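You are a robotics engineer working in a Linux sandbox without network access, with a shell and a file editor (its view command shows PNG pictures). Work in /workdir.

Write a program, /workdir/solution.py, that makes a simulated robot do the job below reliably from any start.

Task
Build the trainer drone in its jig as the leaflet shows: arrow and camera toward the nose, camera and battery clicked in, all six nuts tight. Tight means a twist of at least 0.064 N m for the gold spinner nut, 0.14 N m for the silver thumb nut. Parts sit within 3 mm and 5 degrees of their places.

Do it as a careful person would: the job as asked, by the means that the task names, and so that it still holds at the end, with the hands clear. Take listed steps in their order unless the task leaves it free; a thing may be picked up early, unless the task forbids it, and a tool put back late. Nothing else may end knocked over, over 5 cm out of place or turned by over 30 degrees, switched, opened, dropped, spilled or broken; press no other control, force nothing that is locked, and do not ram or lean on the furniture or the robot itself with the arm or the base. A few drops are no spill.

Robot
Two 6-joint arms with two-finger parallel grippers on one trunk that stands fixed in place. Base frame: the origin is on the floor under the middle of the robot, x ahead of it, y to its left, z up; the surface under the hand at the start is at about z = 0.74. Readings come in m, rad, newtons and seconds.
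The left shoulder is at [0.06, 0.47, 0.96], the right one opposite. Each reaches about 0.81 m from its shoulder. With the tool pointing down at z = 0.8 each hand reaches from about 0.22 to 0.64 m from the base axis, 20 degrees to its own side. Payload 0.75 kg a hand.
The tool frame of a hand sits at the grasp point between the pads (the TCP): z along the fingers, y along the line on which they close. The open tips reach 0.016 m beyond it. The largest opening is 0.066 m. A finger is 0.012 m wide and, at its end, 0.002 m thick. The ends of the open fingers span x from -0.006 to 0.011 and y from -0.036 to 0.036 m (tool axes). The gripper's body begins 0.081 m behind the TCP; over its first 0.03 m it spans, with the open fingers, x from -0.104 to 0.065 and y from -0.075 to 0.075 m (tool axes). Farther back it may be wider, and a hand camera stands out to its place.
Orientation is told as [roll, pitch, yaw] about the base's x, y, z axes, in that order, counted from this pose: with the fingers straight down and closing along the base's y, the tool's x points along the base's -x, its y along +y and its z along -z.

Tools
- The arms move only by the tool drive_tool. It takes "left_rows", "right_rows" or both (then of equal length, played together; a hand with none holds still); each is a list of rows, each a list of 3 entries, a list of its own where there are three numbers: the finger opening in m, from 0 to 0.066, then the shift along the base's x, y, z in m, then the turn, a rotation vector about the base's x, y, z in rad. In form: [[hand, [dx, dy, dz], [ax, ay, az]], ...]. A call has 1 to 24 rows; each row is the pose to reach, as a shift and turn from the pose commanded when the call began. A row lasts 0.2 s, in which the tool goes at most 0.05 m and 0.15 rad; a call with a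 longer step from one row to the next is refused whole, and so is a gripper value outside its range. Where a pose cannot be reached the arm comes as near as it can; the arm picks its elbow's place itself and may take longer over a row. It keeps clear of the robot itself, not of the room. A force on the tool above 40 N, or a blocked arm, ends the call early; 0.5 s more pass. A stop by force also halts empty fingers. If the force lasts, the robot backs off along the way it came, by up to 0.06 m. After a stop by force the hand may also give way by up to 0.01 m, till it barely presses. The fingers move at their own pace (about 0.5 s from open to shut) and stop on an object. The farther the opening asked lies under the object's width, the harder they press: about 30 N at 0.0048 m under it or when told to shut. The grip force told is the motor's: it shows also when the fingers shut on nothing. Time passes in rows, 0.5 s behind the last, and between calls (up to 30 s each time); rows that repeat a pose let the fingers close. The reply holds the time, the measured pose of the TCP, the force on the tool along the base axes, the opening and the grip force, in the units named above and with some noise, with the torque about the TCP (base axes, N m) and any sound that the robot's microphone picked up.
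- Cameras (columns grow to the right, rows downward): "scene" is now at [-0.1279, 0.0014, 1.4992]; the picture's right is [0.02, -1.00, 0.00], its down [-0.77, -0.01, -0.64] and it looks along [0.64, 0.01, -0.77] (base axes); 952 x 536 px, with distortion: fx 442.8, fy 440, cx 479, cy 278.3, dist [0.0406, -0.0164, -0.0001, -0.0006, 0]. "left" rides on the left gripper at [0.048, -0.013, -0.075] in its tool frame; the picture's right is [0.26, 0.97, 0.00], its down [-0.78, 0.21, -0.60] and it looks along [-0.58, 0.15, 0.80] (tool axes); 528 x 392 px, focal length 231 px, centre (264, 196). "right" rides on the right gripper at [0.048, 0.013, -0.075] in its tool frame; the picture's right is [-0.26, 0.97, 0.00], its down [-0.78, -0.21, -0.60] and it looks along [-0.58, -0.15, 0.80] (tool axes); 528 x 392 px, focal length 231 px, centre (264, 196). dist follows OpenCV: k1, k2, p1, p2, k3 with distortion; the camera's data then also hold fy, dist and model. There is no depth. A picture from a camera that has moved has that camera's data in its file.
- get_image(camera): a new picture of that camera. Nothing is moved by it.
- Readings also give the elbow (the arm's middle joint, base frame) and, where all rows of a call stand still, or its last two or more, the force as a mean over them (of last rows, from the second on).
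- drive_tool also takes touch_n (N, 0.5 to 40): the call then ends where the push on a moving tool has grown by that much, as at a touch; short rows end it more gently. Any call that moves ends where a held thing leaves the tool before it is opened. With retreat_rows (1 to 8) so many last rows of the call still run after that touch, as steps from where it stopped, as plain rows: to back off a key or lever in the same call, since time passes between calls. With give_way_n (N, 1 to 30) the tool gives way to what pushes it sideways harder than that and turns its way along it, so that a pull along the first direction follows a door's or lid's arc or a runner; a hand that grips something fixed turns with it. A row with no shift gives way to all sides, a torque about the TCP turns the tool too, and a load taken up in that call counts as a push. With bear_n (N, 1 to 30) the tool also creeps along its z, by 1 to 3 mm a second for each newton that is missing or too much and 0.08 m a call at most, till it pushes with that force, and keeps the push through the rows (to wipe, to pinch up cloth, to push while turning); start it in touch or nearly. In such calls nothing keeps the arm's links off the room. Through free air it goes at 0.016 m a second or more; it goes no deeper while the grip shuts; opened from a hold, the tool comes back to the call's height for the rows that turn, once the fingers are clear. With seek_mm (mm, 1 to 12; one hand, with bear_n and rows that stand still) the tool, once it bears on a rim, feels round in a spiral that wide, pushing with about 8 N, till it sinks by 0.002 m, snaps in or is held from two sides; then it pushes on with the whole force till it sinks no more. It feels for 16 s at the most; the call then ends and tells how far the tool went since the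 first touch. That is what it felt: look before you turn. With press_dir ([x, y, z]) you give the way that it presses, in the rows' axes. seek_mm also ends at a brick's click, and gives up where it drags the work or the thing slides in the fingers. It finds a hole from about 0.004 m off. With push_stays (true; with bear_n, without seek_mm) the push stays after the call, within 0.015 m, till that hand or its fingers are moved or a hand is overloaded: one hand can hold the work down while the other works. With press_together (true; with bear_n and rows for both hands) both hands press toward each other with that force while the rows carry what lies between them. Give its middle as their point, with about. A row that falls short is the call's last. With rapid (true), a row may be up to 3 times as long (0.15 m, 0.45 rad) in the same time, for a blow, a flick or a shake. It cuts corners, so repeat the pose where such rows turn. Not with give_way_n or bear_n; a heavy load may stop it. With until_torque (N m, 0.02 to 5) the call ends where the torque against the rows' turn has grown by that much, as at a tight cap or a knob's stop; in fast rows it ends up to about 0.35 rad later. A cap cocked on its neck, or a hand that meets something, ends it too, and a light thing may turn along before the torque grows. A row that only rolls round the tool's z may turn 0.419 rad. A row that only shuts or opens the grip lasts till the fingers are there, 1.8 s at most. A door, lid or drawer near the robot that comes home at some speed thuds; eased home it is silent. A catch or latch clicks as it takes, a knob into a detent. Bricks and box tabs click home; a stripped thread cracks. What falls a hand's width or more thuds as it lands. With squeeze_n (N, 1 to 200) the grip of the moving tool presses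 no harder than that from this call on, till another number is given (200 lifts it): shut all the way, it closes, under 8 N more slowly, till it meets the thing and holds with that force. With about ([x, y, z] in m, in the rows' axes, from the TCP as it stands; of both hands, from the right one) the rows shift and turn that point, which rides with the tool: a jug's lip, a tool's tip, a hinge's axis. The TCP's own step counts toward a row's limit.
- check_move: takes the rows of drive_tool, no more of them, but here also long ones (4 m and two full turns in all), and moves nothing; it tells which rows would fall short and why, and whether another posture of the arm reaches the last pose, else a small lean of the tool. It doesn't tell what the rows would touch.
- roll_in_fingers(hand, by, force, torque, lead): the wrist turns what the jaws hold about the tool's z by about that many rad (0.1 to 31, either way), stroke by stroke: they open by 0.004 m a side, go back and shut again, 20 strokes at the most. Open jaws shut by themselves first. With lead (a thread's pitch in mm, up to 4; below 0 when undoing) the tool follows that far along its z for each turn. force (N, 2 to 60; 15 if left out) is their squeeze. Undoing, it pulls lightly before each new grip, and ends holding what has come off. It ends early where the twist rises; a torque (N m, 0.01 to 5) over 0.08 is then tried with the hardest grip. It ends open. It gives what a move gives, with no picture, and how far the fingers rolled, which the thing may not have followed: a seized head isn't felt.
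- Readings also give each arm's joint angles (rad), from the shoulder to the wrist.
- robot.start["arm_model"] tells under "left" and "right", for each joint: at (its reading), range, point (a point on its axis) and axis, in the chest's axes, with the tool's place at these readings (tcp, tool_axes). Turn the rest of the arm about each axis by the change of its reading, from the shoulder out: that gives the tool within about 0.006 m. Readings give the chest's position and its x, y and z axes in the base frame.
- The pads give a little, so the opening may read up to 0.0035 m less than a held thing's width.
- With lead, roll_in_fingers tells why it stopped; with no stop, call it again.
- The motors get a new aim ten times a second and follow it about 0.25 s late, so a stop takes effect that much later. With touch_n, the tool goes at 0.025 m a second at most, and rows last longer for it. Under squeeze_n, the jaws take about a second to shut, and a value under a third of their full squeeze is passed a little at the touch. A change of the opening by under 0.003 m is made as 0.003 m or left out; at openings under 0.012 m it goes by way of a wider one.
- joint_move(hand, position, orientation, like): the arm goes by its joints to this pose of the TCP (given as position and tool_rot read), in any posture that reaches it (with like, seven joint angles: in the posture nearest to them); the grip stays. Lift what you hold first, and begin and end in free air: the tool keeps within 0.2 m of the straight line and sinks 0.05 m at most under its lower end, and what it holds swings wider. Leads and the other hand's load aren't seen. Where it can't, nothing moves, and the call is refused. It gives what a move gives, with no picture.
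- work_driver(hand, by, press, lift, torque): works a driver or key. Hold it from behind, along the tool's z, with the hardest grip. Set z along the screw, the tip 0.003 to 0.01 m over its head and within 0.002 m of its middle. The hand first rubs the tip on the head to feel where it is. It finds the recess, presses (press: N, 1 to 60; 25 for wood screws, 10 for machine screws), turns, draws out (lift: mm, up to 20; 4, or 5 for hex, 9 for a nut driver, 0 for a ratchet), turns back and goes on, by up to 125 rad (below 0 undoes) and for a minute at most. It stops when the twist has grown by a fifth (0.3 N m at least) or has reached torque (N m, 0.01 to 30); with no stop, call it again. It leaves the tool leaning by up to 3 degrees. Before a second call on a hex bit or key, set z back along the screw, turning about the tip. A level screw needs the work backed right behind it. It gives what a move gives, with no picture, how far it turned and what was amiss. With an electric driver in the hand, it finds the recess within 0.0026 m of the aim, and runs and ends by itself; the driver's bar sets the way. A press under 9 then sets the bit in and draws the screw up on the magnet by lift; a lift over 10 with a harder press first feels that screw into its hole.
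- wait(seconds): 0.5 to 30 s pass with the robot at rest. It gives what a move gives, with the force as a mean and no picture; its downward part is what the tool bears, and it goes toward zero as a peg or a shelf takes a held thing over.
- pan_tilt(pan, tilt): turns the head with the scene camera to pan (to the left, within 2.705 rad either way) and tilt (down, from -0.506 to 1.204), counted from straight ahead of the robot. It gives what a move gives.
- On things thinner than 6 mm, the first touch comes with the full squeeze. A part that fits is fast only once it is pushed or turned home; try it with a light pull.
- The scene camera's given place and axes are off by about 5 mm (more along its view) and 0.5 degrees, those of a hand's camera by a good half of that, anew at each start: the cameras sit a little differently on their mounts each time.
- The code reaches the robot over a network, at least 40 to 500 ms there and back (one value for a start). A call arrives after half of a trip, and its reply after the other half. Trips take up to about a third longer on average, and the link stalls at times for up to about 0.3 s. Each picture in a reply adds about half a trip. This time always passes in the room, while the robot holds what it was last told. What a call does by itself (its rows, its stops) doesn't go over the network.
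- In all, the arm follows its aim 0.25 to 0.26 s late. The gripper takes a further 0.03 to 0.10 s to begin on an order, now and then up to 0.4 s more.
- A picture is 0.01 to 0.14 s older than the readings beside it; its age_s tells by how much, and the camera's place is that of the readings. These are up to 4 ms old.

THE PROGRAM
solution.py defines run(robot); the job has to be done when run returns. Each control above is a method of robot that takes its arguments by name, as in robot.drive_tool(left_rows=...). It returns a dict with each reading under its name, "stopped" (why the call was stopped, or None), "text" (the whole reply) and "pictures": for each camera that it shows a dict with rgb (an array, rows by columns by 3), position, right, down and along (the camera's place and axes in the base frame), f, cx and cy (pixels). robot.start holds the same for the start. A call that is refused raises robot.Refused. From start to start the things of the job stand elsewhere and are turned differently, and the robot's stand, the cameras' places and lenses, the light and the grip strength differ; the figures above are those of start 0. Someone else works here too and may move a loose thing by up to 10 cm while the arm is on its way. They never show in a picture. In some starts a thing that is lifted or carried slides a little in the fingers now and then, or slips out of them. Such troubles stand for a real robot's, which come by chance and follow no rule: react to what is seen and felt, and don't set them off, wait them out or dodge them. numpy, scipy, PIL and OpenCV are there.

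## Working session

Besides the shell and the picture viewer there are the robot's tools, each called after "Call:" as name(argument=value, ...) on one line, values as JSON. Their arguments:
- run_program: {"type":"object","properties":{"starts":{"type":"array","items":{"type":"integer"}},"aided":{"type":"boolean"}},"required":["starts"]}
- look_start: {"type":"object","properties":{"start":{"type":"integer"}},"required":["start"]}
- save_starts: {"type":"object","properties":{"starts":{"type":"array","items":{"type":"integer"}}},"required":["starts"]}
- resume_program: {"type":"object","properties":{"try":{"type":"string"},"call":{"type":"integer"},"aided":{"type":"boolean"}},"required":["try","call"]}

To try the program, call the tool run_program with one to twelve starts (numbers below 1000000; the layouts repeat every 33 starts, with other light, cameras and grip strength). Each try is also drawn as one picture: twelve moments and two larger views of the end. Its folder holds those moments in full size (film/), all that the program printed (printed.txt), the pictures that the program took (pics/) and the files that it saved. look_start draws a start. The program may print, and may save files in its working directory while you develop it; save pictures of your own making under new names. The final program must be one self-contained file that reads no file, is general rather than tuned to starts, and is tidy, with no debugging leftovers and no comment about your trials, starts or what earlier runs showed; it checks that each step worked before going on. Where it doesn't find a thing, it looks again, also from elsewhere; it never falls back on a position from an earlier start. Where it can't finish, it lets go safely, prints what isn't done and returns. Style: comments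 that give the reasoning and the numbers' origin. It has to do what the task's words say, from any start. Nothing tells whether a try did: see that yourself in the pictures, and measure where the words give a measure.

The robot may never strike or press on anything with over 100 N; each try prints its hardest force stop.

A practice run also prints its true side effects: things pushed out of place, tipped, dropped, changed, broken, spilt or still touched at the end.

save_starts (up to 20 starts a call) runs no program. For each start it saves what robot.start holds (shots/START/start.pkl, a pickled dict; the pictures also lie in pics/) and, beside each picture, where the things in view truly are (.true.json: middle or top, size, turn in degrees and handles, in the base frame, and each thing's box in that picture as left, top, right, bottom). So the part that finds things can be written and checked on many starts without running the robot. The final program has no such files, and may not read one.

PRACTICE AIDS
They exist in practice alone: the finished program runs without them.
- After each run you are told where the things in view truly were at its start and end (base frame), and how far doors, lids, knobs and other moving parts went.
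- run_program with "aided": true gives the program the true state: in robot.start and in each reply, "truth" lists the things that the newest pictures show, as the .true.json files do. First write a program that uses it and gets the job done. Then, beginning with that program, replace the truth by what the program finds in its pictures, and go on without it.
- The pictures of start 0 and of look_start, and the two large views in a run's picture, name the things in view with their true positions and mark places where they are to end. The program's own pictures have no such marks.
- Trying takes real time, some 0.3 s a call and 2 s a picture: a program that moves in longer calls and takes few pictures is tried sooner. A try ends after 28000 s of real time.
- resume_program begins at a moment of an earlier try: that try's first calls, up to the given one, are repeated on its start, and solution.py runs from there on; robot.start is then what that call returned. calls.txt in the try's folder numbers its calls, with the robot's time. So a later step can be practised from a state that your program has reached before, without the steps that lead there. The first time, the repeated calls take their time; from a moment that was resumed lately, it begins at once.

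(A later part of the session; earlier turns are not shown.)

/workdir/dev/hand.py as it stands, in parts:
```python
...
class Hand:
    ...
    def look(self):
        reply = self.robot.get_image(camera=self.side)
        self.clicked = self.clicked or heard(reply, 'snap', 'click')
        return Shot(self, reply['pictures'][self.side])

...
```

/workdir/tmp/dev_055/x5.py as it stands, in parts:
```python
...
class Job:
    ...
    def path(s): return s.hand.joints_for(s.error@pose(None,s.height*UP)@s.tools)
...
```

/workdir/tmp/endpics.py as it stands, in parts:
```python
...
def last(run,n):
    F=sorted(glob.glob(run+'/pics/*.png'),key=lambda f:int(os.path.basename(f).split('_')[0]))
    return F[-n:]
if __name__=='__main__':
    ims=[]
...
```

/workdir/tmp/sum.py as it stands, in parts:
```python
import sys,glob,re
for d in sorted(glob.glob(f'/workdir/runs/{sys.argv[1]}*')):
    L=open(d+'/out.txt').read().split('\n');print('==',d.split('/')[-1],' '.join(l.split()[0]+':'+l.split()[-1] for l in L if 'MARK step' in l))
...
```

View /workdir/tmp/m.png

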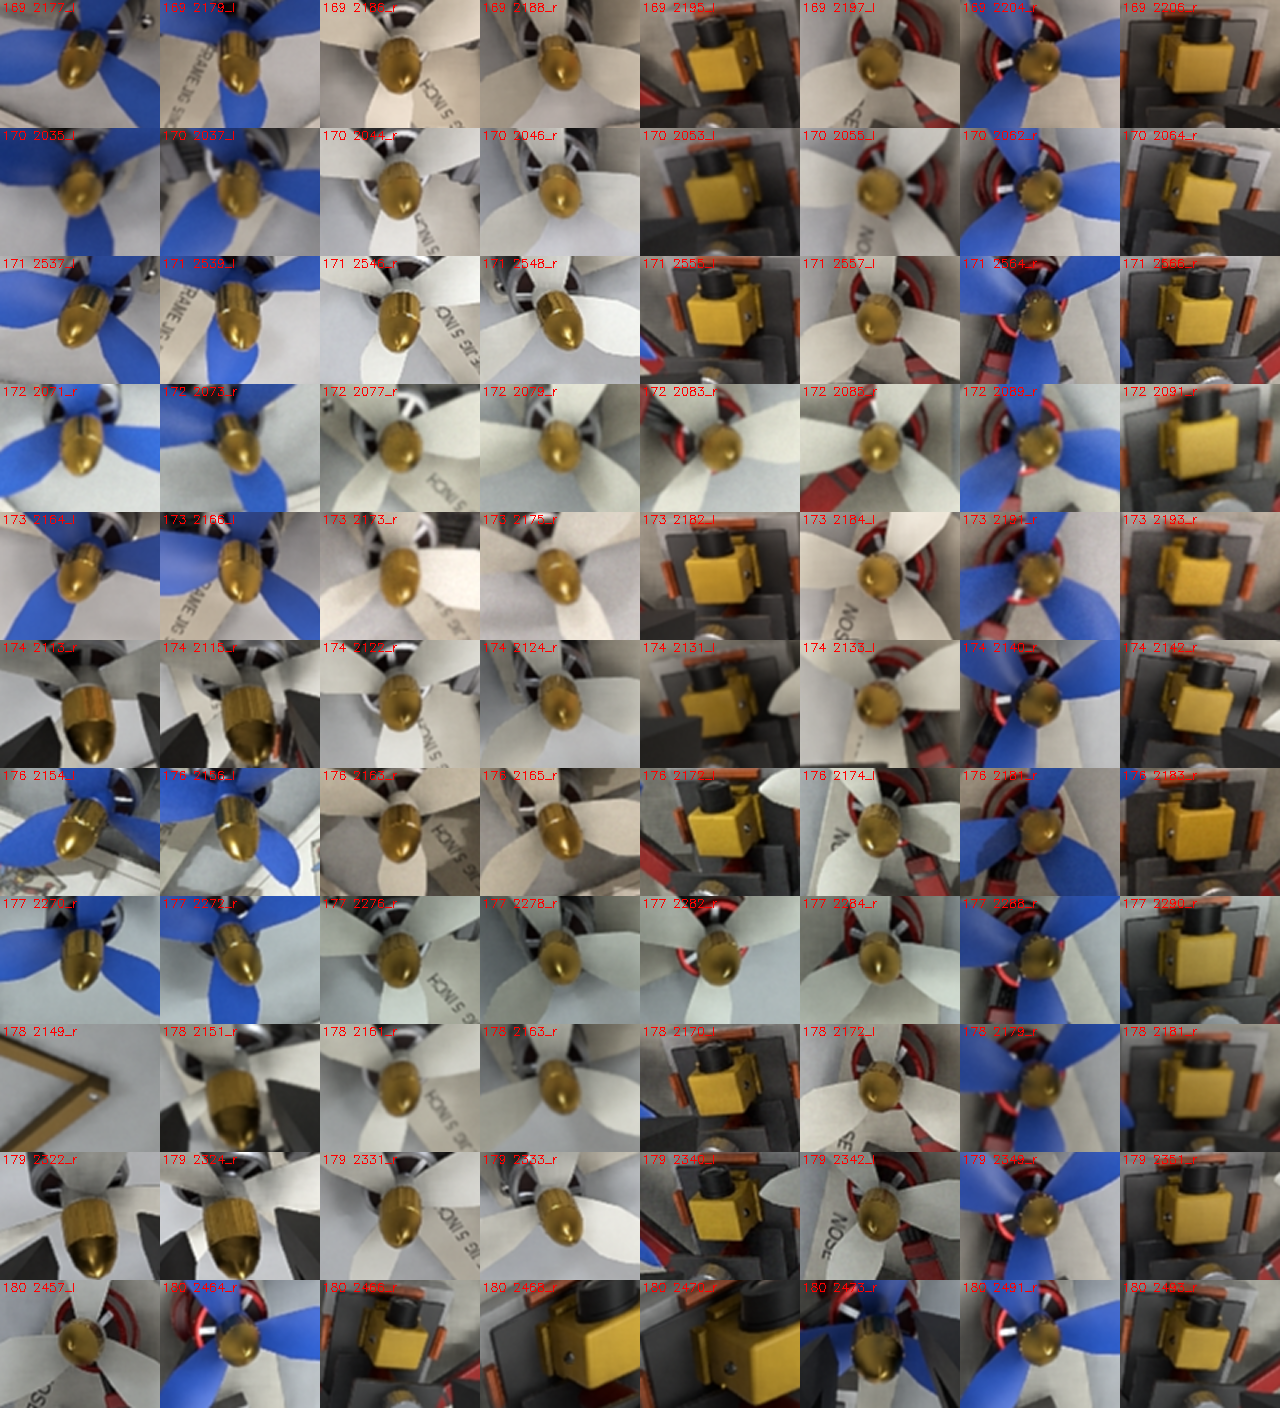

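```bash
cd /workdir; cat > tmp/cv.py <<'EOF'
"""cv.py run t0 t1 [step] [cols] : montage of the pictures taken between two robot times"""
import glob,sys,os,cv2,numpy as np
def table(run):
    calls=[l.split() for l in open(run+'/calls.txt') if l[0].isdigit()]
    g=[(int(c[0]),float(c[1])) for c in calls if c[3].startswith('get_image')]
    F=sorted(glob.glob(run+'/pics/*.png'),key=lambda f:int(os.path.basename(f).split('_')[0]))
    F=[f for f in F if int(os.path.basename(f).split('_')[0])>0]
    return g,F
if __name__=='__main__':
    run=glob.glob(f'/workdir/runs/{sys.argv[1]}*')[0];g,F=table(run);print(len(g),len(F))
    t0,t1=float(sys.argv[2]),float(sys.argv[3]);step=int(sys.argv[4]);cols=int(sys.argv[5]);crop=[int(x) for x in sys.argv[6].split(',')] if len(sys.argv)>6 else (100,0,430,230)
    ims=[]
    for (n,t),f in list(zip(g[::-1],F[::-1]))[::-1]:
        if t0<=t<=t1:
            im=cv2.imread(f)[crop[1]:crop[3],crop[0]:crop[2]].copy();cv2.putText(im,f'{t:.0f}s {n} '+os.path.basename(f)[:-4],(3,14),0,0.45,(0,0,255),1);ims.append(im)
    ims=ims[::step]
    while len(ims)%cols: ims.append(0*ims[0])
    cv2.imwrite('/workdir/tmp/m.png',np.vstack([np.hstack(ims[i:i+cols]) for i in range(0,len(ims),cols)]));print(len(ims))
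EOF
head -3 runs/055_start175/calls.txt; python tmp/cv.py 055_start175 4033 5440 3 7 150,20,380,200
```

```text
1 1.6 s drive_tool
2 3.3 s drive_tool
3 6.0 s drive_tool
795 795
28
```

View /workdir/tmp/m.png

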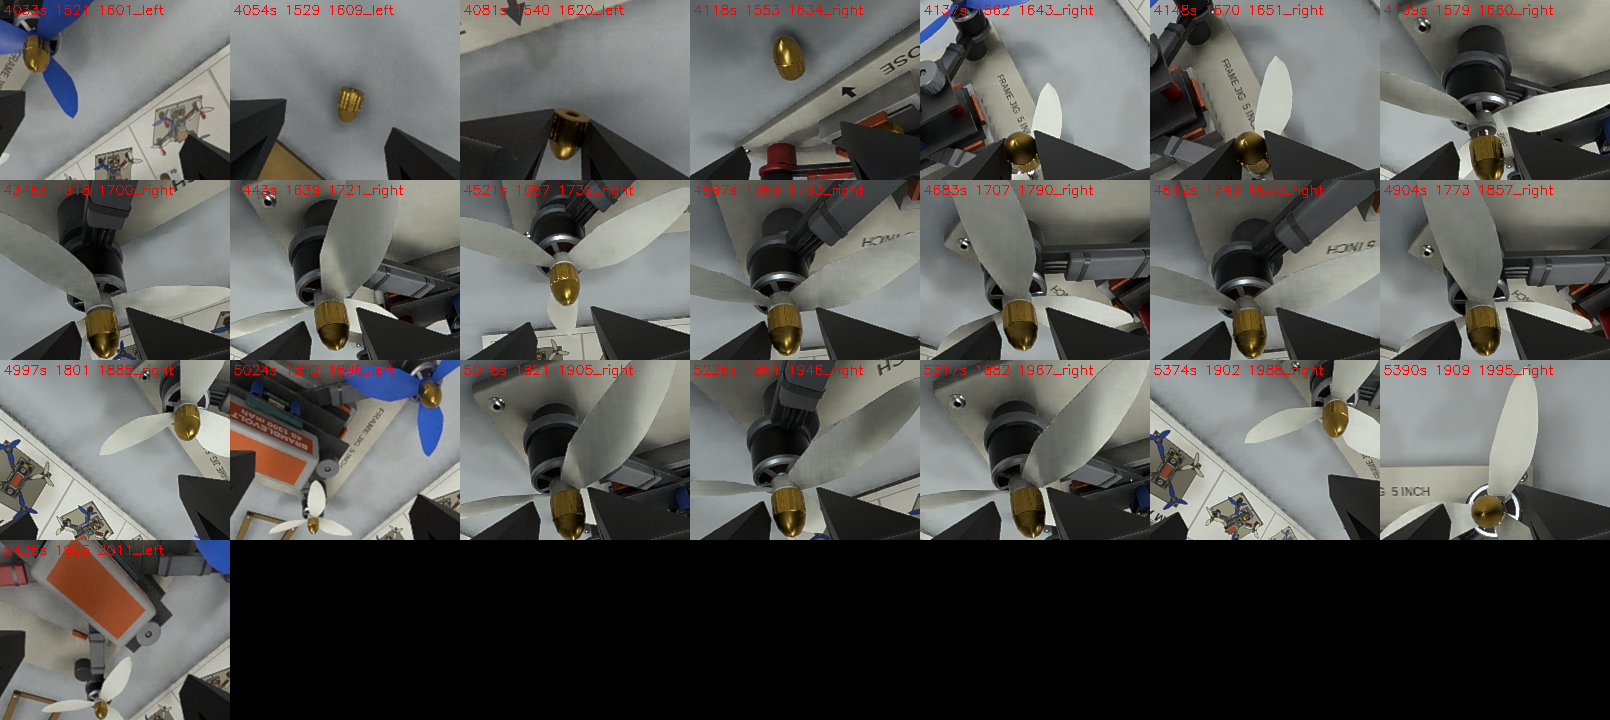

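```bash
cd /workdir; cmp solution.py tmp/sol_055.py && echo same; wc solution.py; ls; ls tries 2>/dev/null | tail -15
```

```text
same
  3085  21473 160919 solution.py
dev
make.py
pics
runs
shots
solution.py
start0
tmp
```

```bash
cd /workdir; cat tmp/cv.py; d=$(ls -d */055_start175 2>/dev/null | head -1); echo $d; tail -40 $d/printed.txt | cut -c1-220
```

```text
"""cv.py run t0 t1 [step] [cols] : montage of the pictures taken between two robot times"""
import glob,sys,os,cv2,numpy as np
def table(run):
    calls=[l.split() for l in open(run+'/calls.txt') if l[0].isdigit()]
    g=[(int(c[0]),float(c[1])) for c in calls if c[3].startswith('get_image')]
    F=sorted(glob.glob(run+'/pics/*.png'),key=lambda f:int(os.path.basename(f).split('_')[0]))
    F=[f for f in F if int(os.path.basename(f).split('_')[0])>0]
    return g,F
if __name__=='__main__':
    run=glob.glob(f'/workdir/runs/{sys.argv[1]}*')[0];g,F=table(run);print(len(g),len(F))
    t0,t1=float(sys.argv[2]),float(sys.argv[3]);step=int(sys.argv[4]);cols=int(sys.argv[5]);crop=[int(x) for x in sys.argv[6].split(',')] if len(sys.argv)>6 else (100,0,430,230)
    ims=[]
    for (n,t),f in list(zip(g[::-1],F[::-1]))[::-1]:
        if t0<=t<=t1:
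            im=cv2.imread(f)[crop[1]:crop[3],crop[0]:crop[2]].copy();cv2.putText(im,f'{t:.0f}s {n} '+os.path.basename(f)[:-4],(3,14),0,0.45,(0,0,255),1);ims.append(im)
    ims=ims[::step]
    while len(ims)%cols: ims.append(0*ims[0])
    cv2.imwrite('/workdir/tmp/m.png',np.vstack([np.hstack(ims[i:i+cols]) for i in range(0,len(ims),cols)]));print(len(ims))
runs/055_start175
  314 s  Part 1: bottom plate
  374 s  Part 2: grey motor arm
  504 s  Part 3: grey motor arm
  578 s  Part 4: red motor arm
  638 s  Part 5: red motor arm
  704 s  Part 6: clamp plate
  772 s  Part 7: camera
  891 s  Part 8: autopilot board
  957 s  Part 9: battery plate
 1046 s  Part 10: thumb nut
 1393 s  Mishap: the right hand was stopped: stopped in row 5 (right hand): the force on the tool passed its limit at 40 N (the readings are from after the stop); the commanded pose is now the measured one.
 1434 s  Part 11: thumb nut
 2675 s  Part 12: battery
 2744 s  Part 13: blue propeller
 2816 s  Part 14: white propeller
 2972 s  Part 15: white propeller
 3050 s  Part 16: blue propeller
 3132 s  Mishap: the blue propeller has tipped in the fingers.
 3212 s  Mishap: the blue propeller is not where it should be.
 3333 s  Part 17: spinner nut
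 3637 s  Mishap: the spinner nut has risen.
 4033 s  Part 18: spinner nut
 5001 s  Mishap: the spinner nut is not down on its seat.
 5317 s  Mishap: the spinner nut does not run down.
 5402 s  Mishap: the right hand was stopped: stopped in row 11 (right hand): the held thing left the tool; the commanded pose is now the measured one.
 5855 s  Mishap: the spinner nut is nowhere to be seen.
 6103 s  Mishap: the spinner nut is not where it should be.
 6582 s  Mishap: the spinner nut is nowhere to be seen.
 6662 s  Mishap: the left hand was stopped: stopped in row 18 (left hand): the force on the tool passed its limit at 40 N (the readings are from after the stop); the commanded pose is now the measured one.
 6983 s  Mishap: the spinner nut gives way.
 7837 s  Part 19: spinner nut
 8002 s  Mishap: no hand gets at the spinner nut.
 8063 s  Mishap: no hand gets at the spinner nut.
 8125 s  Mishap: no hand gets at the spinner nut.
 8187 s  Mishap: no hand gets at the spinner nut.
 8247 s  Mishap: no hand gets at the spinner nut.
 8308 s  Mishap: no hand gets at the spinner nut.
 8308 s  Stopped because no hand gets at the spinner nut. Not done: 2 spinner nut not fitted
```

```bash
cd /workdir; python tmp/cv.py 055_start175 5400 7900 3 7 0,0,528,392; python -c "
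import cv2;im=cv2.imread('tmp/m.png');print(im.shape);cv2.imwrite('tmp/m.png',cv2.resize(im,None,fx=2000/im.shape[1],fy=2000/im.shape[1],interpolation=cv2.INTER_AREA))"; cat dev/build.py
```

```text
795 795
112
(6272, 3696, 3)
from frame import *
#--
# Seconds after which the job is overdue, at five minutes a part and a third to spare. Each step then gets fewer tries.
LATE = 8000


class Builder(Keeper):
    """Goes through the leaflet's steps."""

    def part_of(self, step):
        return next((part for part in self.built if part.step == step), None)

    def open_seats(self):
        return [seat for step, seat in enumerate(seats_in(self.jig)) if not self.part_of(step)]

    def plan(self, part, seat):
        move = next_move(self.hands, part, alike(part.kind, seat), self.room(part), self.jig, self.penalty.get(part.kind, 0.0))
        return self.plan_aside(part) if np.isinf(move.cost) and part.kind in THIN else move

    def plan_aside(self, part, keep_off=()):
        """The best carry of a part to a spot that stays free, and from where it can go on to its seat."""
        kind, room, penalty = part.kind, self.room(part), self.penalty.get(part.kind, 0.0)
        seat = next(seat for other, seat in self.open_seats() if other is kind)
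        to_come = [(DISC if other in PROPS else other.shape, T) for other, T in self.open_seats()]
        later = Room(self.bodies(part) + to_come + list(keep_off))
        move = by_relay(self.hands, part, alike(kind, shifted(seat, THREAD.get(kind, 0) * UP)), room, later, self.jig, penalty)
        if np.isinf(move.cost) and kind in THIN and tilt_of(part.T) > 0.8:
            return by_toppling(self.hands, part, room, later, self.jig, penalty)
        return move

    def effort(self, part, room):
        """The cost of the best grip by which a part can be picked up at all."""
        return min(cheapest(part.kind, ease(hand, part.kind, part.T), [(room, part.T)])[0] for hand in self.hands)

    def shut_in_by(self, kind, seat):
        """A loose part that would be hard to pick up once a seat is filled, or that lies too close to the jig for any grip."""
        body = (DISC if kind in PROPS else kind.shape), seat
        spare = [part for part in self.loose if part.kind is not kind and norm(part.middle - apply(seat, kind.shape.middle)) < 0.2]
        for part in spare:
            now, then = (self.effort(part, Room(self.bodies(part) + more)) for more in ([], [body]))
            if then > max(now + 0.8, 3.0) or np.isinf(now) and not part.nudged and np.isinf(self.effort(part, self.room(*self.loose))):
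                return part
        return None

    def in_way_of(self, part):
        """The loose part without which another could be picked up most easily."""
        near = [other for other in self.loose if other is not part and norm(other.middle - part.middle) < 0.1 + other.kind.shape.radius]
        near = [other for other in near if np.isfinite(self.effort(part, self.room(*self.loose)) + self.effort(other, self.room(other)))]
        return min(near, default=None,
                   key=lambda other: min(self.effort(part, self.room(part, other)), 50) + norm(other.middle - part.middle))

    def next_carry(self, kind, seat):
        """The part to be carried next for a step, and a function that plans that carry."""
        part = self.shut_in_by(kind, seat)
        if part:
            return part, lambda: self.plan_aside(part)
        parts = sorted((part for part in self.loose if part.kind is kind), key=lambda part: norm(part.middle - seat[:3, 3]))
        # A part that is on its way already, or that was put wrongly, is taken first.
        wanted = self.last_carried if self.last_carried in parts else parts[0]
        if not wanted.inspected or np.isfinite(self.effort(wanted, self.room(wanted))) or not self.in_way_of(wanted):
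            return wanted, lambda: self.plan(wanted, seat)
        part = self.in_way_of(wanted)
        return part, lambda: self.plan_aside(part, [(DISC, pose(None, wanted.middle + 0.04 * UP))])

    def poke(self, paths, room):
        """Takes the shut fingertips along the easiest of some paths, each a cost and points. Returns whether one was free."""
        options = [(np.inf, None, None)]
        for (cost, points), hand, lean, turn in itertools.product(paths, self.hands, np.arange(0, 1.2, 0.08), (0, 0.3, -0.3)):
            R = tool_turn(bearing(hand, points[0]) + turn, lean)
            tools = np.array([pose(R, point + tip_drop(lean) * UP - R @ PAD) for point in points])
            cost += strain(hand, tools).max() + lean + abs(turn)
            if cost < options[-1][0]:
                options.append(min(options[-1], (cost + crowding(room, tools, np.full(len(tools), -6 * MM)).max(), hand, tools),
                                   key=lambda option: option[0]))
        cost, hand, tools = options[-1]
        if hand:
            log('poke', hand.side, cost, apply(tools[0], PAD), apply(tools[-1], PAD))  #D
            hand.opening = 0.0
            self.travel(hand, shifted(tools[0], 0.025 * UP))
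            hand.go(tools[0], 0.04, free=False)
            hand.follow(hand.joints_for(tools), free=False)
            self.lift(hand)
        return bool(hand)

    def spin_clear(self, propeller, part):
        """Notes where a propeller's blades stand. If they keep the hands from a part below, a finger pushes them round."""
        bare = not any(nut.kind is SPINNER and norm((nut.T - propeller.T)[:2, 3]) < 0.02 for nut in self.built)
        for _ in range(3):
            propeller.T, propeller.spins = self.measure(self.nearest(propeller.middle), propeller)[0].T, False
            angles, bodies = np.radians(np.arange(-60, 60, 10)), self.bodies(part, propeller)
            efforts = np.array([min(9, self.effort(part, Room(bodies + [(propeller.kind.shape, propeller.T @ pose(rot_z(angle)))])))
                                for angle in angles])
            log('spin', efforts.round(1))  #D
            angle = angles[np.argmin(efforts + np.roll(efforts, 1) + np.roll(efforts, -1))]
            if efforts[angles == 0] < efforts.min() + 1 or not angle or not bare:
                return
            # The finger starts in a gap 45 mm from the shaft, where it touches a blade 0.3 rad from the blade's middle.
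            arc = np.linspace(-0.8 * np.sign(angle), angle - 0.3 * np.sign(angle), 20)
            paths = [(0, [apply(propeller.T @ pose(rot_z(blade + a)), (0.045, 0, -0.004)) for a in arc])
                     for blade in np.radians((0, 120, 240))]
            if not self.poke(paths, self.room(propeller)):
                return

    def nudge(self, part):
        """A finger pushes a part that no grip gets at by 3 cm, to where one does. Returns whether it could.

        What leans steeply on something is pushed in any case, as that lays it flat.
        """
        room, corners, part.nudged = self.room(part), apply(part.T, part.kind.shape.a), True
        steep, options = part.kind.levelled(part.T)[1] > 0.5, []
        for way in (rot_z(heading)[:, 0] for heading in np.radians(np.arange(0, 360, 15))):
            free = room.headroom(corners + np.multiply.outer((0.01, 0.02, 0.03), way)[:, None], 1)
            if steep:
                options.append((-free.sum(), way))
            elif free.min() > -MM:
                options.append((self.effort(Part(part.kind, shifted(part.T, 0.03 * way)), room), way))
        for effort, way in sorted(options, key=lambda option: option[0]):
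            # The fingertips' middle is up to 6 mm from their edge, and starts 3 mm farther back.
            start = -((part.middle - corners) @ way).max() - 9 * MM
            line = part.middle * (1, 1, 0) + np.outer(np.linspace(start, 0.02 if steep else start + 0.035, 14), way)
            paths = [(2 * share, line + (corners[:, 2].min() + share * np.ptp(corners[:, 2])) * UP) for share in (0.1, 0.4, 0.65, 0.85)]
            if np.isfinite(effort) and self.poke(paths, room):
                part.T = shifted(part.T, 0.03 * way)
                return True
        return False

    def look_on_stud(self, kind, place):
        """A nut that was lost from sight at its stud may still be on it."""
        for step, (other, seat) in enumerate(seats_in(self.jig)):
            if other is kind and kind in NUTS and not self.part_of(step) and norm((seat - place)[:2, 3]) < 0.015:
                nut = Part(kind, shifted(self.seat_on_host(kind, seat), 0.5 * THREAD[kind] * UP))
                with contextlib.suppress(Trouble):
                    self.view_nut(nut)
                    nut.step = step
                    self.built.append(nut)

    def search(self, kind):
        """Looks for a missing part round where it was last seen, and then all over the bench."""
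        wanted = self.missing(kind)

        def found():
            return self.missing(kind) < wanted

        def uncover(place, reach):
            """A nut can hide under a propeller that sits on its peg."""
            for propeller in sorted(self.loose, key=lambda part: norm(part.middle - place[:3, 3])):
                peg = propeller.T
                if (kind in NUTS and not found() and propeller.kind in PROPS and propeller.middle[2] > TABLE + 0.012
                        and norm((peg - place)[:2, 3]) < reach):
                    self.convey(propeller, lambda: self.plan_aside(propeller, [(DISC, peg)]))
                    self.look_round(kind, peg)

        if kind in self.last_seen:
            place = self.last_seen[kind]
            self.look_on_stud(kind, place)
            del self.last_seen[kind]
            if not found():
                self.look_round(kind, place)
            uncover(place, 0.16)
        self.survey(found, kind)
        uncover(self.jig, np.inf)
        log('search', kind.name, wanted, '->', self.missing(kind), [(p.middle.round(3), round(p.match, 2)) for p in self.loose if p.kind is kind])  #D
        if not found():
            self.phantoms = []
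            raise Missing(f'the {kind.name} is nowhere to be seen')

    def build_in(self, hand, part, step):
        part.step, part.spins = step, part.kind in PROPS
        self.built.append(part)
        if hand.doubt > 3 or clearance(hand, self.room(), [hand.q]) < 0.02:
            self.lift(hand)
        # A click is proof enough, and a nut is measured as it is run down.
        if part.kind not in (*NUTS, *CLICKING):
            self.check(hand, part)

    def convey(self, part, plan, step=None, looked=None):
        """Picks a part up by a plan, and fits it as a step or sets it down. looked: the hand that has just inspected it."""
        move = plan()
        if np.isinf(move.cost):
            for propeller in [other for other in self.built if other.spins and norm((other.middle - part.middle)[:2]) < 0.1]:
                self.spin_clear(propeller, part)
            move = plan()
        if np.isinf(move.cost):
            if self.nudge(part):
                return
            raise Trouble(f'no hand gets at the {part.kind.name}')
        log('move', part.kind.name, move.hand.side, move.cost, move.final, show(move.goal), 'hold', grips_of(part.kind).centre[move.grip] * 1e3, 'lean', math.degrees(math.acos(-(part.T @ grips_of(part.kind).T[move.grip])[2, 2])))  #D
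        if move.hand is not looked:
            self.inspect(move.hand, part)
        before = self.penalty.get(part.kind, 0.0)
        self.take(move.hand, part, move.grip)
        mark(self, 'held')  #D
        if move.final:
            self.build_in(move.hand, self.insert(move.hand, move.goal), step)
        elif move.topples:
            self.topple(move.hand, move.goal)
        else:
            self.set_down(move.hand, move.goal)
            self.last_carried = self.loose[-1]
        self.penalty[part.kind] = 0.0 if move.final else before

    def carry(self, step):
        """Makes one carry toward filling a step's seat."""
        kind, seat = seats_in(self.jig)[step]
        seat = shifted(self.seat_on_host(kind, seat), THREAD.get(kind, 0) * UP)
        for part in self.built:
            part.spins = part.kind in PROPS
        # Whatever was lost is looked for at once, as it may lie where something else is to go.
        for lost in list(self.last_seen):
            self.search(lost)
        if self.part_of(step):
            return
        if not any(part.kind is kind for part in self.loose):
            self.search(kind)
        part, plan = self.next_carry(kind, seat)
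        hand = plan().hand or self.nearest(part.middle)
        self.inspect(hand, part)
        home = min(alike(kind, seat), key=lambda T: gap(T, part.T)[1])
        home = shifted(home, np.clip((part.T - home)[2, 3], -THREAD.get(kind, 0), 0) * UP)
        if part.kind is kind and kind not in CLICKING and tilt_of(part.T) < 0.1 and norm(
                apply(part.T, kind.mates) - apply(home, kind.mates)).max() < (3 if kind.host else 6) * MM:
            # It slipped out of the fingers right over its seat, or it is a nut that was lost from sight on its stud.
            self.loose.remove(part)
            self.build_in(hand, Part(kind, home), step)
        else:
            self.convey(part, plan, step, hand)

    def fill(self, step):
        """Carries until a step's seat is filled, and returns the part in it."""
        for _ in range(8):
            if self.part_of(step):
                return self.part_of(step)
            self.carry(next(earlier for earlier in range(step + 1) if not self.part_of(earlier)))
        raise Trouble(f'the {seats_in(self.jig)[step][0].name} does not get to its place')

    def runner(self, step, firm):
        runner = Runner(self, self.fill(step), seats_in(self.jig)[step][1], firm)
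        runner.approach()
        return runner

    def height(self, step):
        return (self.fill(step).T - seats_in(self.jig)[step][1])[2, 3]

    def run_down(self, step, lowest):
        """Runs a nut down to a height above its seat, unless it is nearly down already."""
        if self.height(step) > NEARLY_DOWN:
            runner = self.runner(step, False)
            runner.run_down(lowest)
            self.lift(runner.hand)

    def tighten(self, step, times=1):
        """Tightens a nut, unless that was done so many times, and sees that it is down on its seat."""
        nut = self.fill(step)
        if nut.tightenings < times:
            runner = self.runner(step, True)
            runner.tighten()
            self.lift(runner.hand)
            self.view_nut(nut)
            log('TIGHT', self.height(step) * 1e3, truth('nut', nut.T))  #D
            # A nut that looks high is worked on for as long as that lowers it.
            if NEARLY_DOWN < self.height(step) < nut.stood - MM:
                nut.stood = self.height(step)
                raise Trouble(f'the {nut.kind.name} is not down on its seat')
            nut.T, nut.to_go, nut.tightenings = shifted(nut.T, -self.height(step) * UP), 0.0, times

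    def true_up(self, step):
        """Tightening may swivel a motor's arm on its pins. This draws it back by its nut, if need be.

        The motor is twice as far from the pins as the arm's middle, so a little more than 3 mm there is let pass in the end.
        """
        self.do(step)
        nut, seat = self.part_of(step), seats_in(self.jig)[step][1]
        while nut.draws < 3:
            self.view_nut(nut)
            nut.T = shifted(nut.T, -self.height(step) * UP)
            self.swivel(self.host(SPINNER, seat), nut.T[:3, 3])
            off = (nut.T - seat)[:3, 3] @ self.sway_of(nut)
            log('true up', off * 1e3, truth('nut', seat))  #D
            if abs(off) < (2.4 + 0.4 * nut.draws) * MM:
                return
            nut.draws += 1
            runner = self.runner(step, False)
            runner.draw(-off * runner.sway)
            self.lift(runner.hand)
            nut.T = seat

    def finish(self):
        self.seat_frame()
        # The hand's height is true to 2 mm, and the jig's tabs are 6 mm high.
        if self.press_frame() > 3.5 * MM:
            raise Trouble('the frame does not lie flat in the jig')

    def do(self, step):
        kind, seat = seats_in(self.jig)[step]
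        if kind in PROPS and not self.part_of(step):
            arm = self.host(kind, seat)
            arm.T = self.measure(self.nearest(seat[:3, 3]), arm)[0].T
        self.fill(step)
        if kind is SPINNER:
            self.run_down(step, 0.3 * MM)
            self.tighten(step)
        elif kind is THUMB_NUT and seats_in(self.jig)[step + 1][0] is THUMB_NUT:
            # One thumb nut alone would tip the plates like a see-saw, so the first waits just short of its seat.
            self.run_down(step, 0.9 * MM)
        elif kind is THUMB_NUT:
            self.run_down(step - 1, 0.9 * MM)
            # The light strokes cover little of a low thumb nut, so they end before it can stall.
            self.run_down(step, 1.8 * MM)
            for k, times in ((step, 1), (step - 1, 1), (step, 2)):
                self.tighten(k, times)

    def persist(self, action, *arguments):
        """Tries something until it works, clearing up after each mishap."""
        cares, patience = [], 24
        while patience > 0:
            try:
                for task in (self.recover, *cares, lambda: action(*arguments)):
                    task()
                return
            except Exception as trouble:
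                # Besides a Trouble this may be a call that the robot refuses, or a fit that has no picture to go by.
                log('TROUBLE', trouble, '' if isinstance(trouble, Trouble) else __import__('traceback').format_exc())  #D
                mark(self, 'trouble')  #D
                self.say(f'Mishap: {trouble}.')
                why, patience = trouble, patience - (6 if isinstance(trouble, Missing) else 1) * (4 if self.clock > LATE else 1)
                # Any mishap may have moved the frame. If it was the care of the frame that failed, the work goes on.
                jolted = any(part.kind is TRAY for part in self.built) and any(
                    clearance(hand, Room([part.body for part in self.built]), [hand.q]) < 0 for hand in self.hands)
                cares = [] if task in cares or not self.part_of(0) else [self.seat_frame] + [self.press_frame] * jolted
        raise Trouble(why)

    def build(self):
        for step, (kind, _) in enumerate(seats_in(self.jig)):
            self.done = step  #D
            mark(self, 'step')  #D
            self.say(f'Part {step + 1}: {kind.name}')
            self.persist(self.do, step)
        for nut in [part for part in self.built if part.kind is SPINNER]:
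            self.persist(self.true_up, nut.step)
        self.persist(self.finish)

    def withdraw(self):
        """Sets down whatever is still held, and takes both hands clear of the bench."""
        self.persist(self.rest, self.hands)

    def undone(self):
        unfitted = [f'{KIT[kind] - fitted} {kind.name} not fitted' for kind in KIT
                    for fitted in [sum(part.kind is kind for part in self.built)] if fitted < KIT[kind]]
        return unfitted + [f'a {part.kind.name} not tight' for part in self.built if part.kind in NUTS and not part.tightenings]


def run(robot):
    builder = Builder(robot)
    try:
        builder.persist(builder.set_up)
        builder.persist(builder.survey, builder.has_all)
        builder.build()
        builder.say('The drone is built.')
    except Trouble as trouble:
        builder.say(f'Stopped because {trouble}. Not done: ' + (', '.join(builder.undone()) or 'the last check'))
    try:
        builder.withdraw()
    except Trouble as trouble:
        builder.say(f'The hands are not parked, because {trouble}.')
```

```bash
cd /workdir; cat dev/screw.py
```

```text
from fitter import *
#--
PITCH = 0.8 * MM
# For each kind of nut: its width, the twist that counts as tight, and the squeeze for tightening. The pads slip at
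# 0.4 to 0.7 times the squeeze times the width, which is well over that twist and too little to strip the thread.
NUTS = {THUMB_NUT: (19.6 * MM, 0.14, 28), SPINNER: (13.8 * MM, 0.064, 19)}
# How high above a nut's seat the fingertips may stay (mm), each with a cost: the pads roll off a nut that stands
# still the sooner, the less of it they cover. At 9.3 mm they pass over the battery's fence.
TIP_HEIGHTS = {THUMB_NUT: {3.5: 0.0, 5.0: 0.15, 6.5: 0.35, 9.3: 1.7}, SPINNER: {3.5: 0.0, 5.0: 0.5}}
HEADING_STEP = math.radians(4)
# The pictures give a nut's height to within this.
HEIGHT_DOUBT = 1.2 * MM
# A nut that stands lower than this may be on its seat already.
NEARLY_DOWN = 2.8 * MM


def best_stroke(hands, room, kind, seat, firm):
    """The hand, its first pose and the angle for a clockwise sweep round a nut, at one lean and with ease.

    A light stroke is as long as fits in one call, 128 degrees. A firm one is deep, and ends after 48 degrees.
    """
    best, longest, width = (-np.inf, None, None, 0), 12 if firm else 32, NUTS[kind][0]
    for hand, (low, price), lean in itertools.product(hands, TIP_HEIGHTS[kind].items(), np.radians(np.arange(-44, 61, 4))):
        # At a forward lean the camera looks down along the nut, and tells its height badly.
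        price = price if firm else 0.2 * price + 0.3 * (lean > 0.25)
        if math.log(longest) - price < best[0]:
            continue
        headings = bearing(hand, seat[:3, 3]) - HEADING_STEP * np.arange(-67, 68)
        R = tool_turn(0, lean)
        tools = np.array([pose(rot_z(heading), seat[:3, 3]) for heading in headings]) @ pose(R, (low * MM + tip_drop(lean)) * UP - R @ PAD)
        q, cost = hand.joints_for(tools), strain(hand, tools)
        ok = cost < 0.8
        for opening in (width, width + 8 * MM):
            ok[ok] = room.headroom(hand_at(tools[ok], opening), 2) > MM
        # The hand may be 3 mm low, and a finger that opens against the battery's fence drags the drone out of its jig.
        opens = ok.copy()
        opens[ok] = room.headroom(hand_at(tools[ok], width + 9 * MM), 2) > 3.2 * MM
        steps, run = abs(np.diff(q, axis=0)), 0
        for i in range(1, len(tools)):
            run = min(run + 1, longest) if ok[i] and ok[i - 1] and steps[i - 1].max() < 0.25 else 0
            if run > 2:
                # The less the shoulder has to move, the truer the stroke.
                worth = (math.log(run - 1.5) - price - 1.5 * (not opens[i]) - 0.8 * cost[i - run:i + 1].max()
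                         - 15 * steps[i - run:i, 1].mean())
                best = max(best, (worth, hand, tools[i - run], run * HEADING_STEP), key=lambda stroke: stroke[0])
    return best[1:]


class Runner:
    """Turns a nut clockwise, stroke by stroke. The tool cannot stand upright so far out, so it sweeps round a cone.

    Its poses are laid out round the nut's seat. error is how the jig appears shifted to the hand in this posture.
    """

    def __init__(self, fitter, nut, seat, firm):
        self.fitter, self.nut, self.seat, self.firm = fitter, nut, seat, firm
        self.error, self.centre = np.eye(4), np.zeros(3)
        self.width, self.tight, self.squeeze = NUTS[nut.kind]
        # A motor may stand some millimetres off the seat, and then the strokes move along with it.
        room = fitter.room(nut, *([] if nut.kind.host else [fitter.host(nut.kind, seat)]))
        self.hand, self.first, self.sweep = best_stroke(fitter.hands, room, nut.kind, seat, firm)
        if self.hand is None:
            raise Trouble(f'no hand can turn the {nut.kind.name}')
        log('stroke', self.hand.side, math.degrees(self.sweep), 'lean', math.degrees(math.acos(-self.first[2, 2])) * np.sign(self.first[2, 0]), 'firm' * firm, 'pad', (apply(self.first, PAD)[2] - seat[2, 3]) * 1e3)  #D
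        self.sway = fitter.sway_of(nut)
        # Some 6 degrees of each stroke go into the slack of the wrist and the pads.
        self.drop = PITCH * (self.sweep - 0.1) / (2 * math.pi)
        self.lay_out(self.sweep)

    def lay_out(self, sweep):
        """Divides a sweep into rows of 8 degrees, with three shorter ones at each end."""
        count = np.arange(round(sweep / (2 * HEADING_STEP)) + 3)
        shares = np.cumsum(np.r_[0, np.minimum(4, 1 + np.minimum(count, count[::-1]))])
        self.shares = shares / shares[-1]
        self.laid_out = np.array([turned(self.first, rot_z(-sweep * share), self.seat[:3, 3]) for share in self.shares])

    @property
    def tools(self):
        return pose(None, self.centre) @ self.laid_out

    @property
    def height(self):
        return self.nut.T[2, 3] - self.seat[2, 3]

    @property
    def twist(self):
        """The twist about the nut's axis. Only the torque about the tool's own is free of the large joints' friction."""
        axis = self.hand.reading[:3, 2]
        return self.hand.reply[self.hand.side + '_ft_torque'] @ axis / axis[2]

    def miss(self, k):
        return apply(self.hand.T, PAD) - apply(self.tools[k], PAD)

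    def path_through(self, tools):
        """Joint angles for some poses and a last, slight clockwise roll, so that the wrist's friction always reads alike."""
        path = self.hand.joints_for(tools)
        return np.vstack([path, path[-1] + (0, 0, 0, 0, 0, 0.02 * MIRROR[self.hand.side])])

    def approach(self):
        """Comes down round the nut at the sweep's end, and looks at it from there and from the sweep's start."""
        hand, fitter = self.hand, self.fitter
        hand.opening = self.width + 0.013
        fitter.travel(hand, shifted(self.tools[-1], 0.025 * UP))
        shots = [hand.look()]
        self.error = fitter.locate_frame(shots, self.nut.middle, self.error)
        self.aim_at(shots)
        hand.opening = self.width + 0.010
        hand.go(self.tools[-1], 0.04, free=False)
        shots = self.look_both_ways()
        self.error = fitter.locate_frame(shots, self.nut.middle, self.error)
        self.aim_at(shots)

    def aim_at(self, shots):
        """Measures the nut, and centres the strokes on it. A motor arm that has swivelled is drawn back a little."""
        fitter, nut = self.fitter, self.nut
        others = [(part.kind.shape, self.error @ part.T) for part in fitter.fixtures[:1] + fitter.built
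                  if part.kind not in PROPS and part is not nut]
        # Only the two ends of a long stroke differ enough for their pictures to give a height.
        gauges = len(shots) > 1 and not self.firm
        T = fitter.find_nut(shots, nut, self.error @ nut.T, others, (2 if gauges else 0.3) * MM)
        log('nut', self.height * 1e3, '->', ((inv(self.error @ self.seat) @ T)[:3, 3] * 1e3).round(1), truth('nut', self.seat))  #D
        nut.T = pose(self.seat[:3, :3], (inv(self.error) @ T)[:3, 3])
        if gauges:
            nut.to_go = max(0.0, self.height) + HEIGHT_DOUBT
        swivel = (nut.T - self.seat)[:3, 3] @ self.sway
        # While the nut stands high, the fingers keep farther from what lies below.
        rise = 0.5 * np.clip(self.height - 2 * MM, 0, 3.5 * MM)
        self.centre = T[:3, 3] - self.seat[:3, 3] + (rise - self.height) * UP - np.clip(swivel, -MM, MM) * self.sway

    def swing_back(self):
        """Opens the fingers and goes back to the sweep's start in an arch, which keeps them off what lies below."""
        hand = self.hand
        arch = np.array([shifted(T, 4 * MM * UP * math.sin(math.pi * share) ** 0.5) for T, share in zip(self.tools, self.shares)])
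        path = self.path_through(arch[::-1])
        back = hand.leads(path)
        hand.send([back[0], self.width + 0.009, *back[1:], back[-1], back[-1]])
        hand.learn_aim(path[-1])

    def look_both_ways(self):
        first = self.hand.look()
        self.swing_back()
        return [first, self.hand.look()]

    def get_round(self):
        """Makes sure that the open fingers stand round the nut at the sweep's start."""
        if norm(self.miss(0)) > 2.5 * MM:
            log('  again', self.miss(0) * 1e3)  #D
            self.hand.go(shifted(self.tools[0], 0.008 * UP), 0.05)
            self.hand.go(self.tools[0], 0.04)
            if self.hand.settle(self.tools[0]) > 4 * MM:
                raise Trouble(f'the fingers do not get round the {self.nut.kind.name}')

    def stroke(self, squeeze):
        """Grips the nut and sweeps round. Returns by how much the twist then exceeds that on the open hand."""
        hand, idle = self.hand, self.twist
        self.get_round()
        start = self.miss(0)  #D
        self.nut.T, self.nut.to_go = shifted(self.nut.T, -np.clip(self.height, 0, self.drop) * UP), self.nut.to_go - self.drop
        # The hand bears down a little while it grips, so as not to lift the drone. No nut takes as much as 0.8 N m.
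        ahead = hand.leads(self.path_through(pose(None, -0.7 * MM * UP) @ self.tools))
        try:
            hand.send([0.0, ahead[0], *ahead, ahead[-1]], squeeze_n=squeeze, until_torque=0.8)
        except Stopped:
            # Mostly the pads have rolled off the nut, which they do only when it stands still.
            self.nut.to_go -= PITCH / 2
            raise
        log('  stroke', squeeze, (start * 1e3).round(1), (self.miss(-1) * 1e3).round(1), hand.width * 1e3, hand.reply[hand.side + '_grip_force'], 'tz', self.twist, idle, self.twist - idle)  #D
        if abs(hand.width - self.width) > 3.5 * MM or heard(hand.reply, 'crack'):
            raise Trouble(f'the {self.nut.kind.name} gives way')
        # A stroke ends within 2.5 mm of its height, unless the frame has climbed onto one of the jig's tabs.
        if self.miss(-1)[2] > 2.8 * MM:
            raise Trouble(f'the {self.nut.kind.name} has risen')
        return self.twist - idle

    def turn(self, drop, squeeze, astray=np.inf):
        """Strokes that should lower the nut by drop, unless one ends astray, and a look. Returns the drop that is due."""
        for count in range(1, math.ceil(drop / self.drop) + 1):
            self.stroke(squeeze)
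            if count * self.drop >= drop or norm(self.miss(-1)[:2]) > astray:
                break
            self.swing_back()
        self.hand.send([self.width + 0.009] * 2)
        self.aim_at(self.look_both_ways())
        return count * self.drop

    def run_down(self, lowest):
        """Turns the nut down to a height with a light grip, looking after every two turns at the most."""
        before, due, stalls = self.height, 0.0, 0
        while self.height > lowest + 0.3 * MM:
            due += self.turn(min(2 * PITCH, self.height - lowest), 10 + 3 * stalls, 3 * MM)
            if due > PITCH:
                stalls += before - self.height < 0.4 * due
                before, due = self.height, 0.0
            if stalls and self.height < NEARLY_DOWN:
                return
            if stalls > 2:
                if self.height > THREAD[self.nut.kind] - MM:
                    self.fitter.unseat(self.nut)
                raise Trouble(f'the {self.nut.kind.name} does not run down')

    def feel(self):
        """The twist that the nut holds. It rises and falls with the nut's facets, so the strokes differ in length."""
        twists = []
        for share in (1.0, 0.8, 0.6) * 2:
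            self.lay_out(share * self.sweep)
            twists.append(self.stroke(self.squeeze))
            self.swing_back()
        self.lay_out(self.sweep)
        log('  FEEL', np.round(twists, 2))  #D
        return sorted(twists)[-2]

    def tighten(self):
        """Makes the strokes that are still to go, in the last of which the pads slip, and measures the twist.

        The wrist's torque is a rough gauge, so it also does if the nut has had three more turns than it has room for.
        """
        while self.nut.to_go > -3 * PITCH:
            drop = min(PITCH, self.nut.to_go - 4 * self.drop)
            if drop < self.drop and self.feel() > self.tight:
                return
            self.turn(drop if drop >= self.drop else PITCH / 2, self.squeeze)

    def draw(self, shift):
        """Grips the nut and draws it aside.

        That takes up to 6 N, for which the soft arm has to aim up to 25 mm farther, and about 2 mm spring back.
        """
        hand, way = self.hand, unit(shift)
        self.centre = self.centre + np.clip((self.nut.T - self.seat)[:3, 3] @ self.sway, -MM, MM) * self.sway
        self.get_round()
        hand.send([0.0] * 3, squeeze_n=self.squeeze)
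        start = hand.T
        # If the robot stops the pull for its force, the next look tells how far the motor has come.
        with contextlib.suppress(Stopped):
            for reach in np.arange(0.005, 0.03, 0.003):
                hand.go(shifted(start, reach * (way - 0.15 * UP)), 0.03, free=False)
                log('  draw', reach * 1e3, (hand.T - start)[:3, 3] * 1e3)  #D
                if (hand.T - start)[:3, 3] @ way > norm(shift) + 0.5 * MM:
                    break
        self.fitter.let_go(hand)
```

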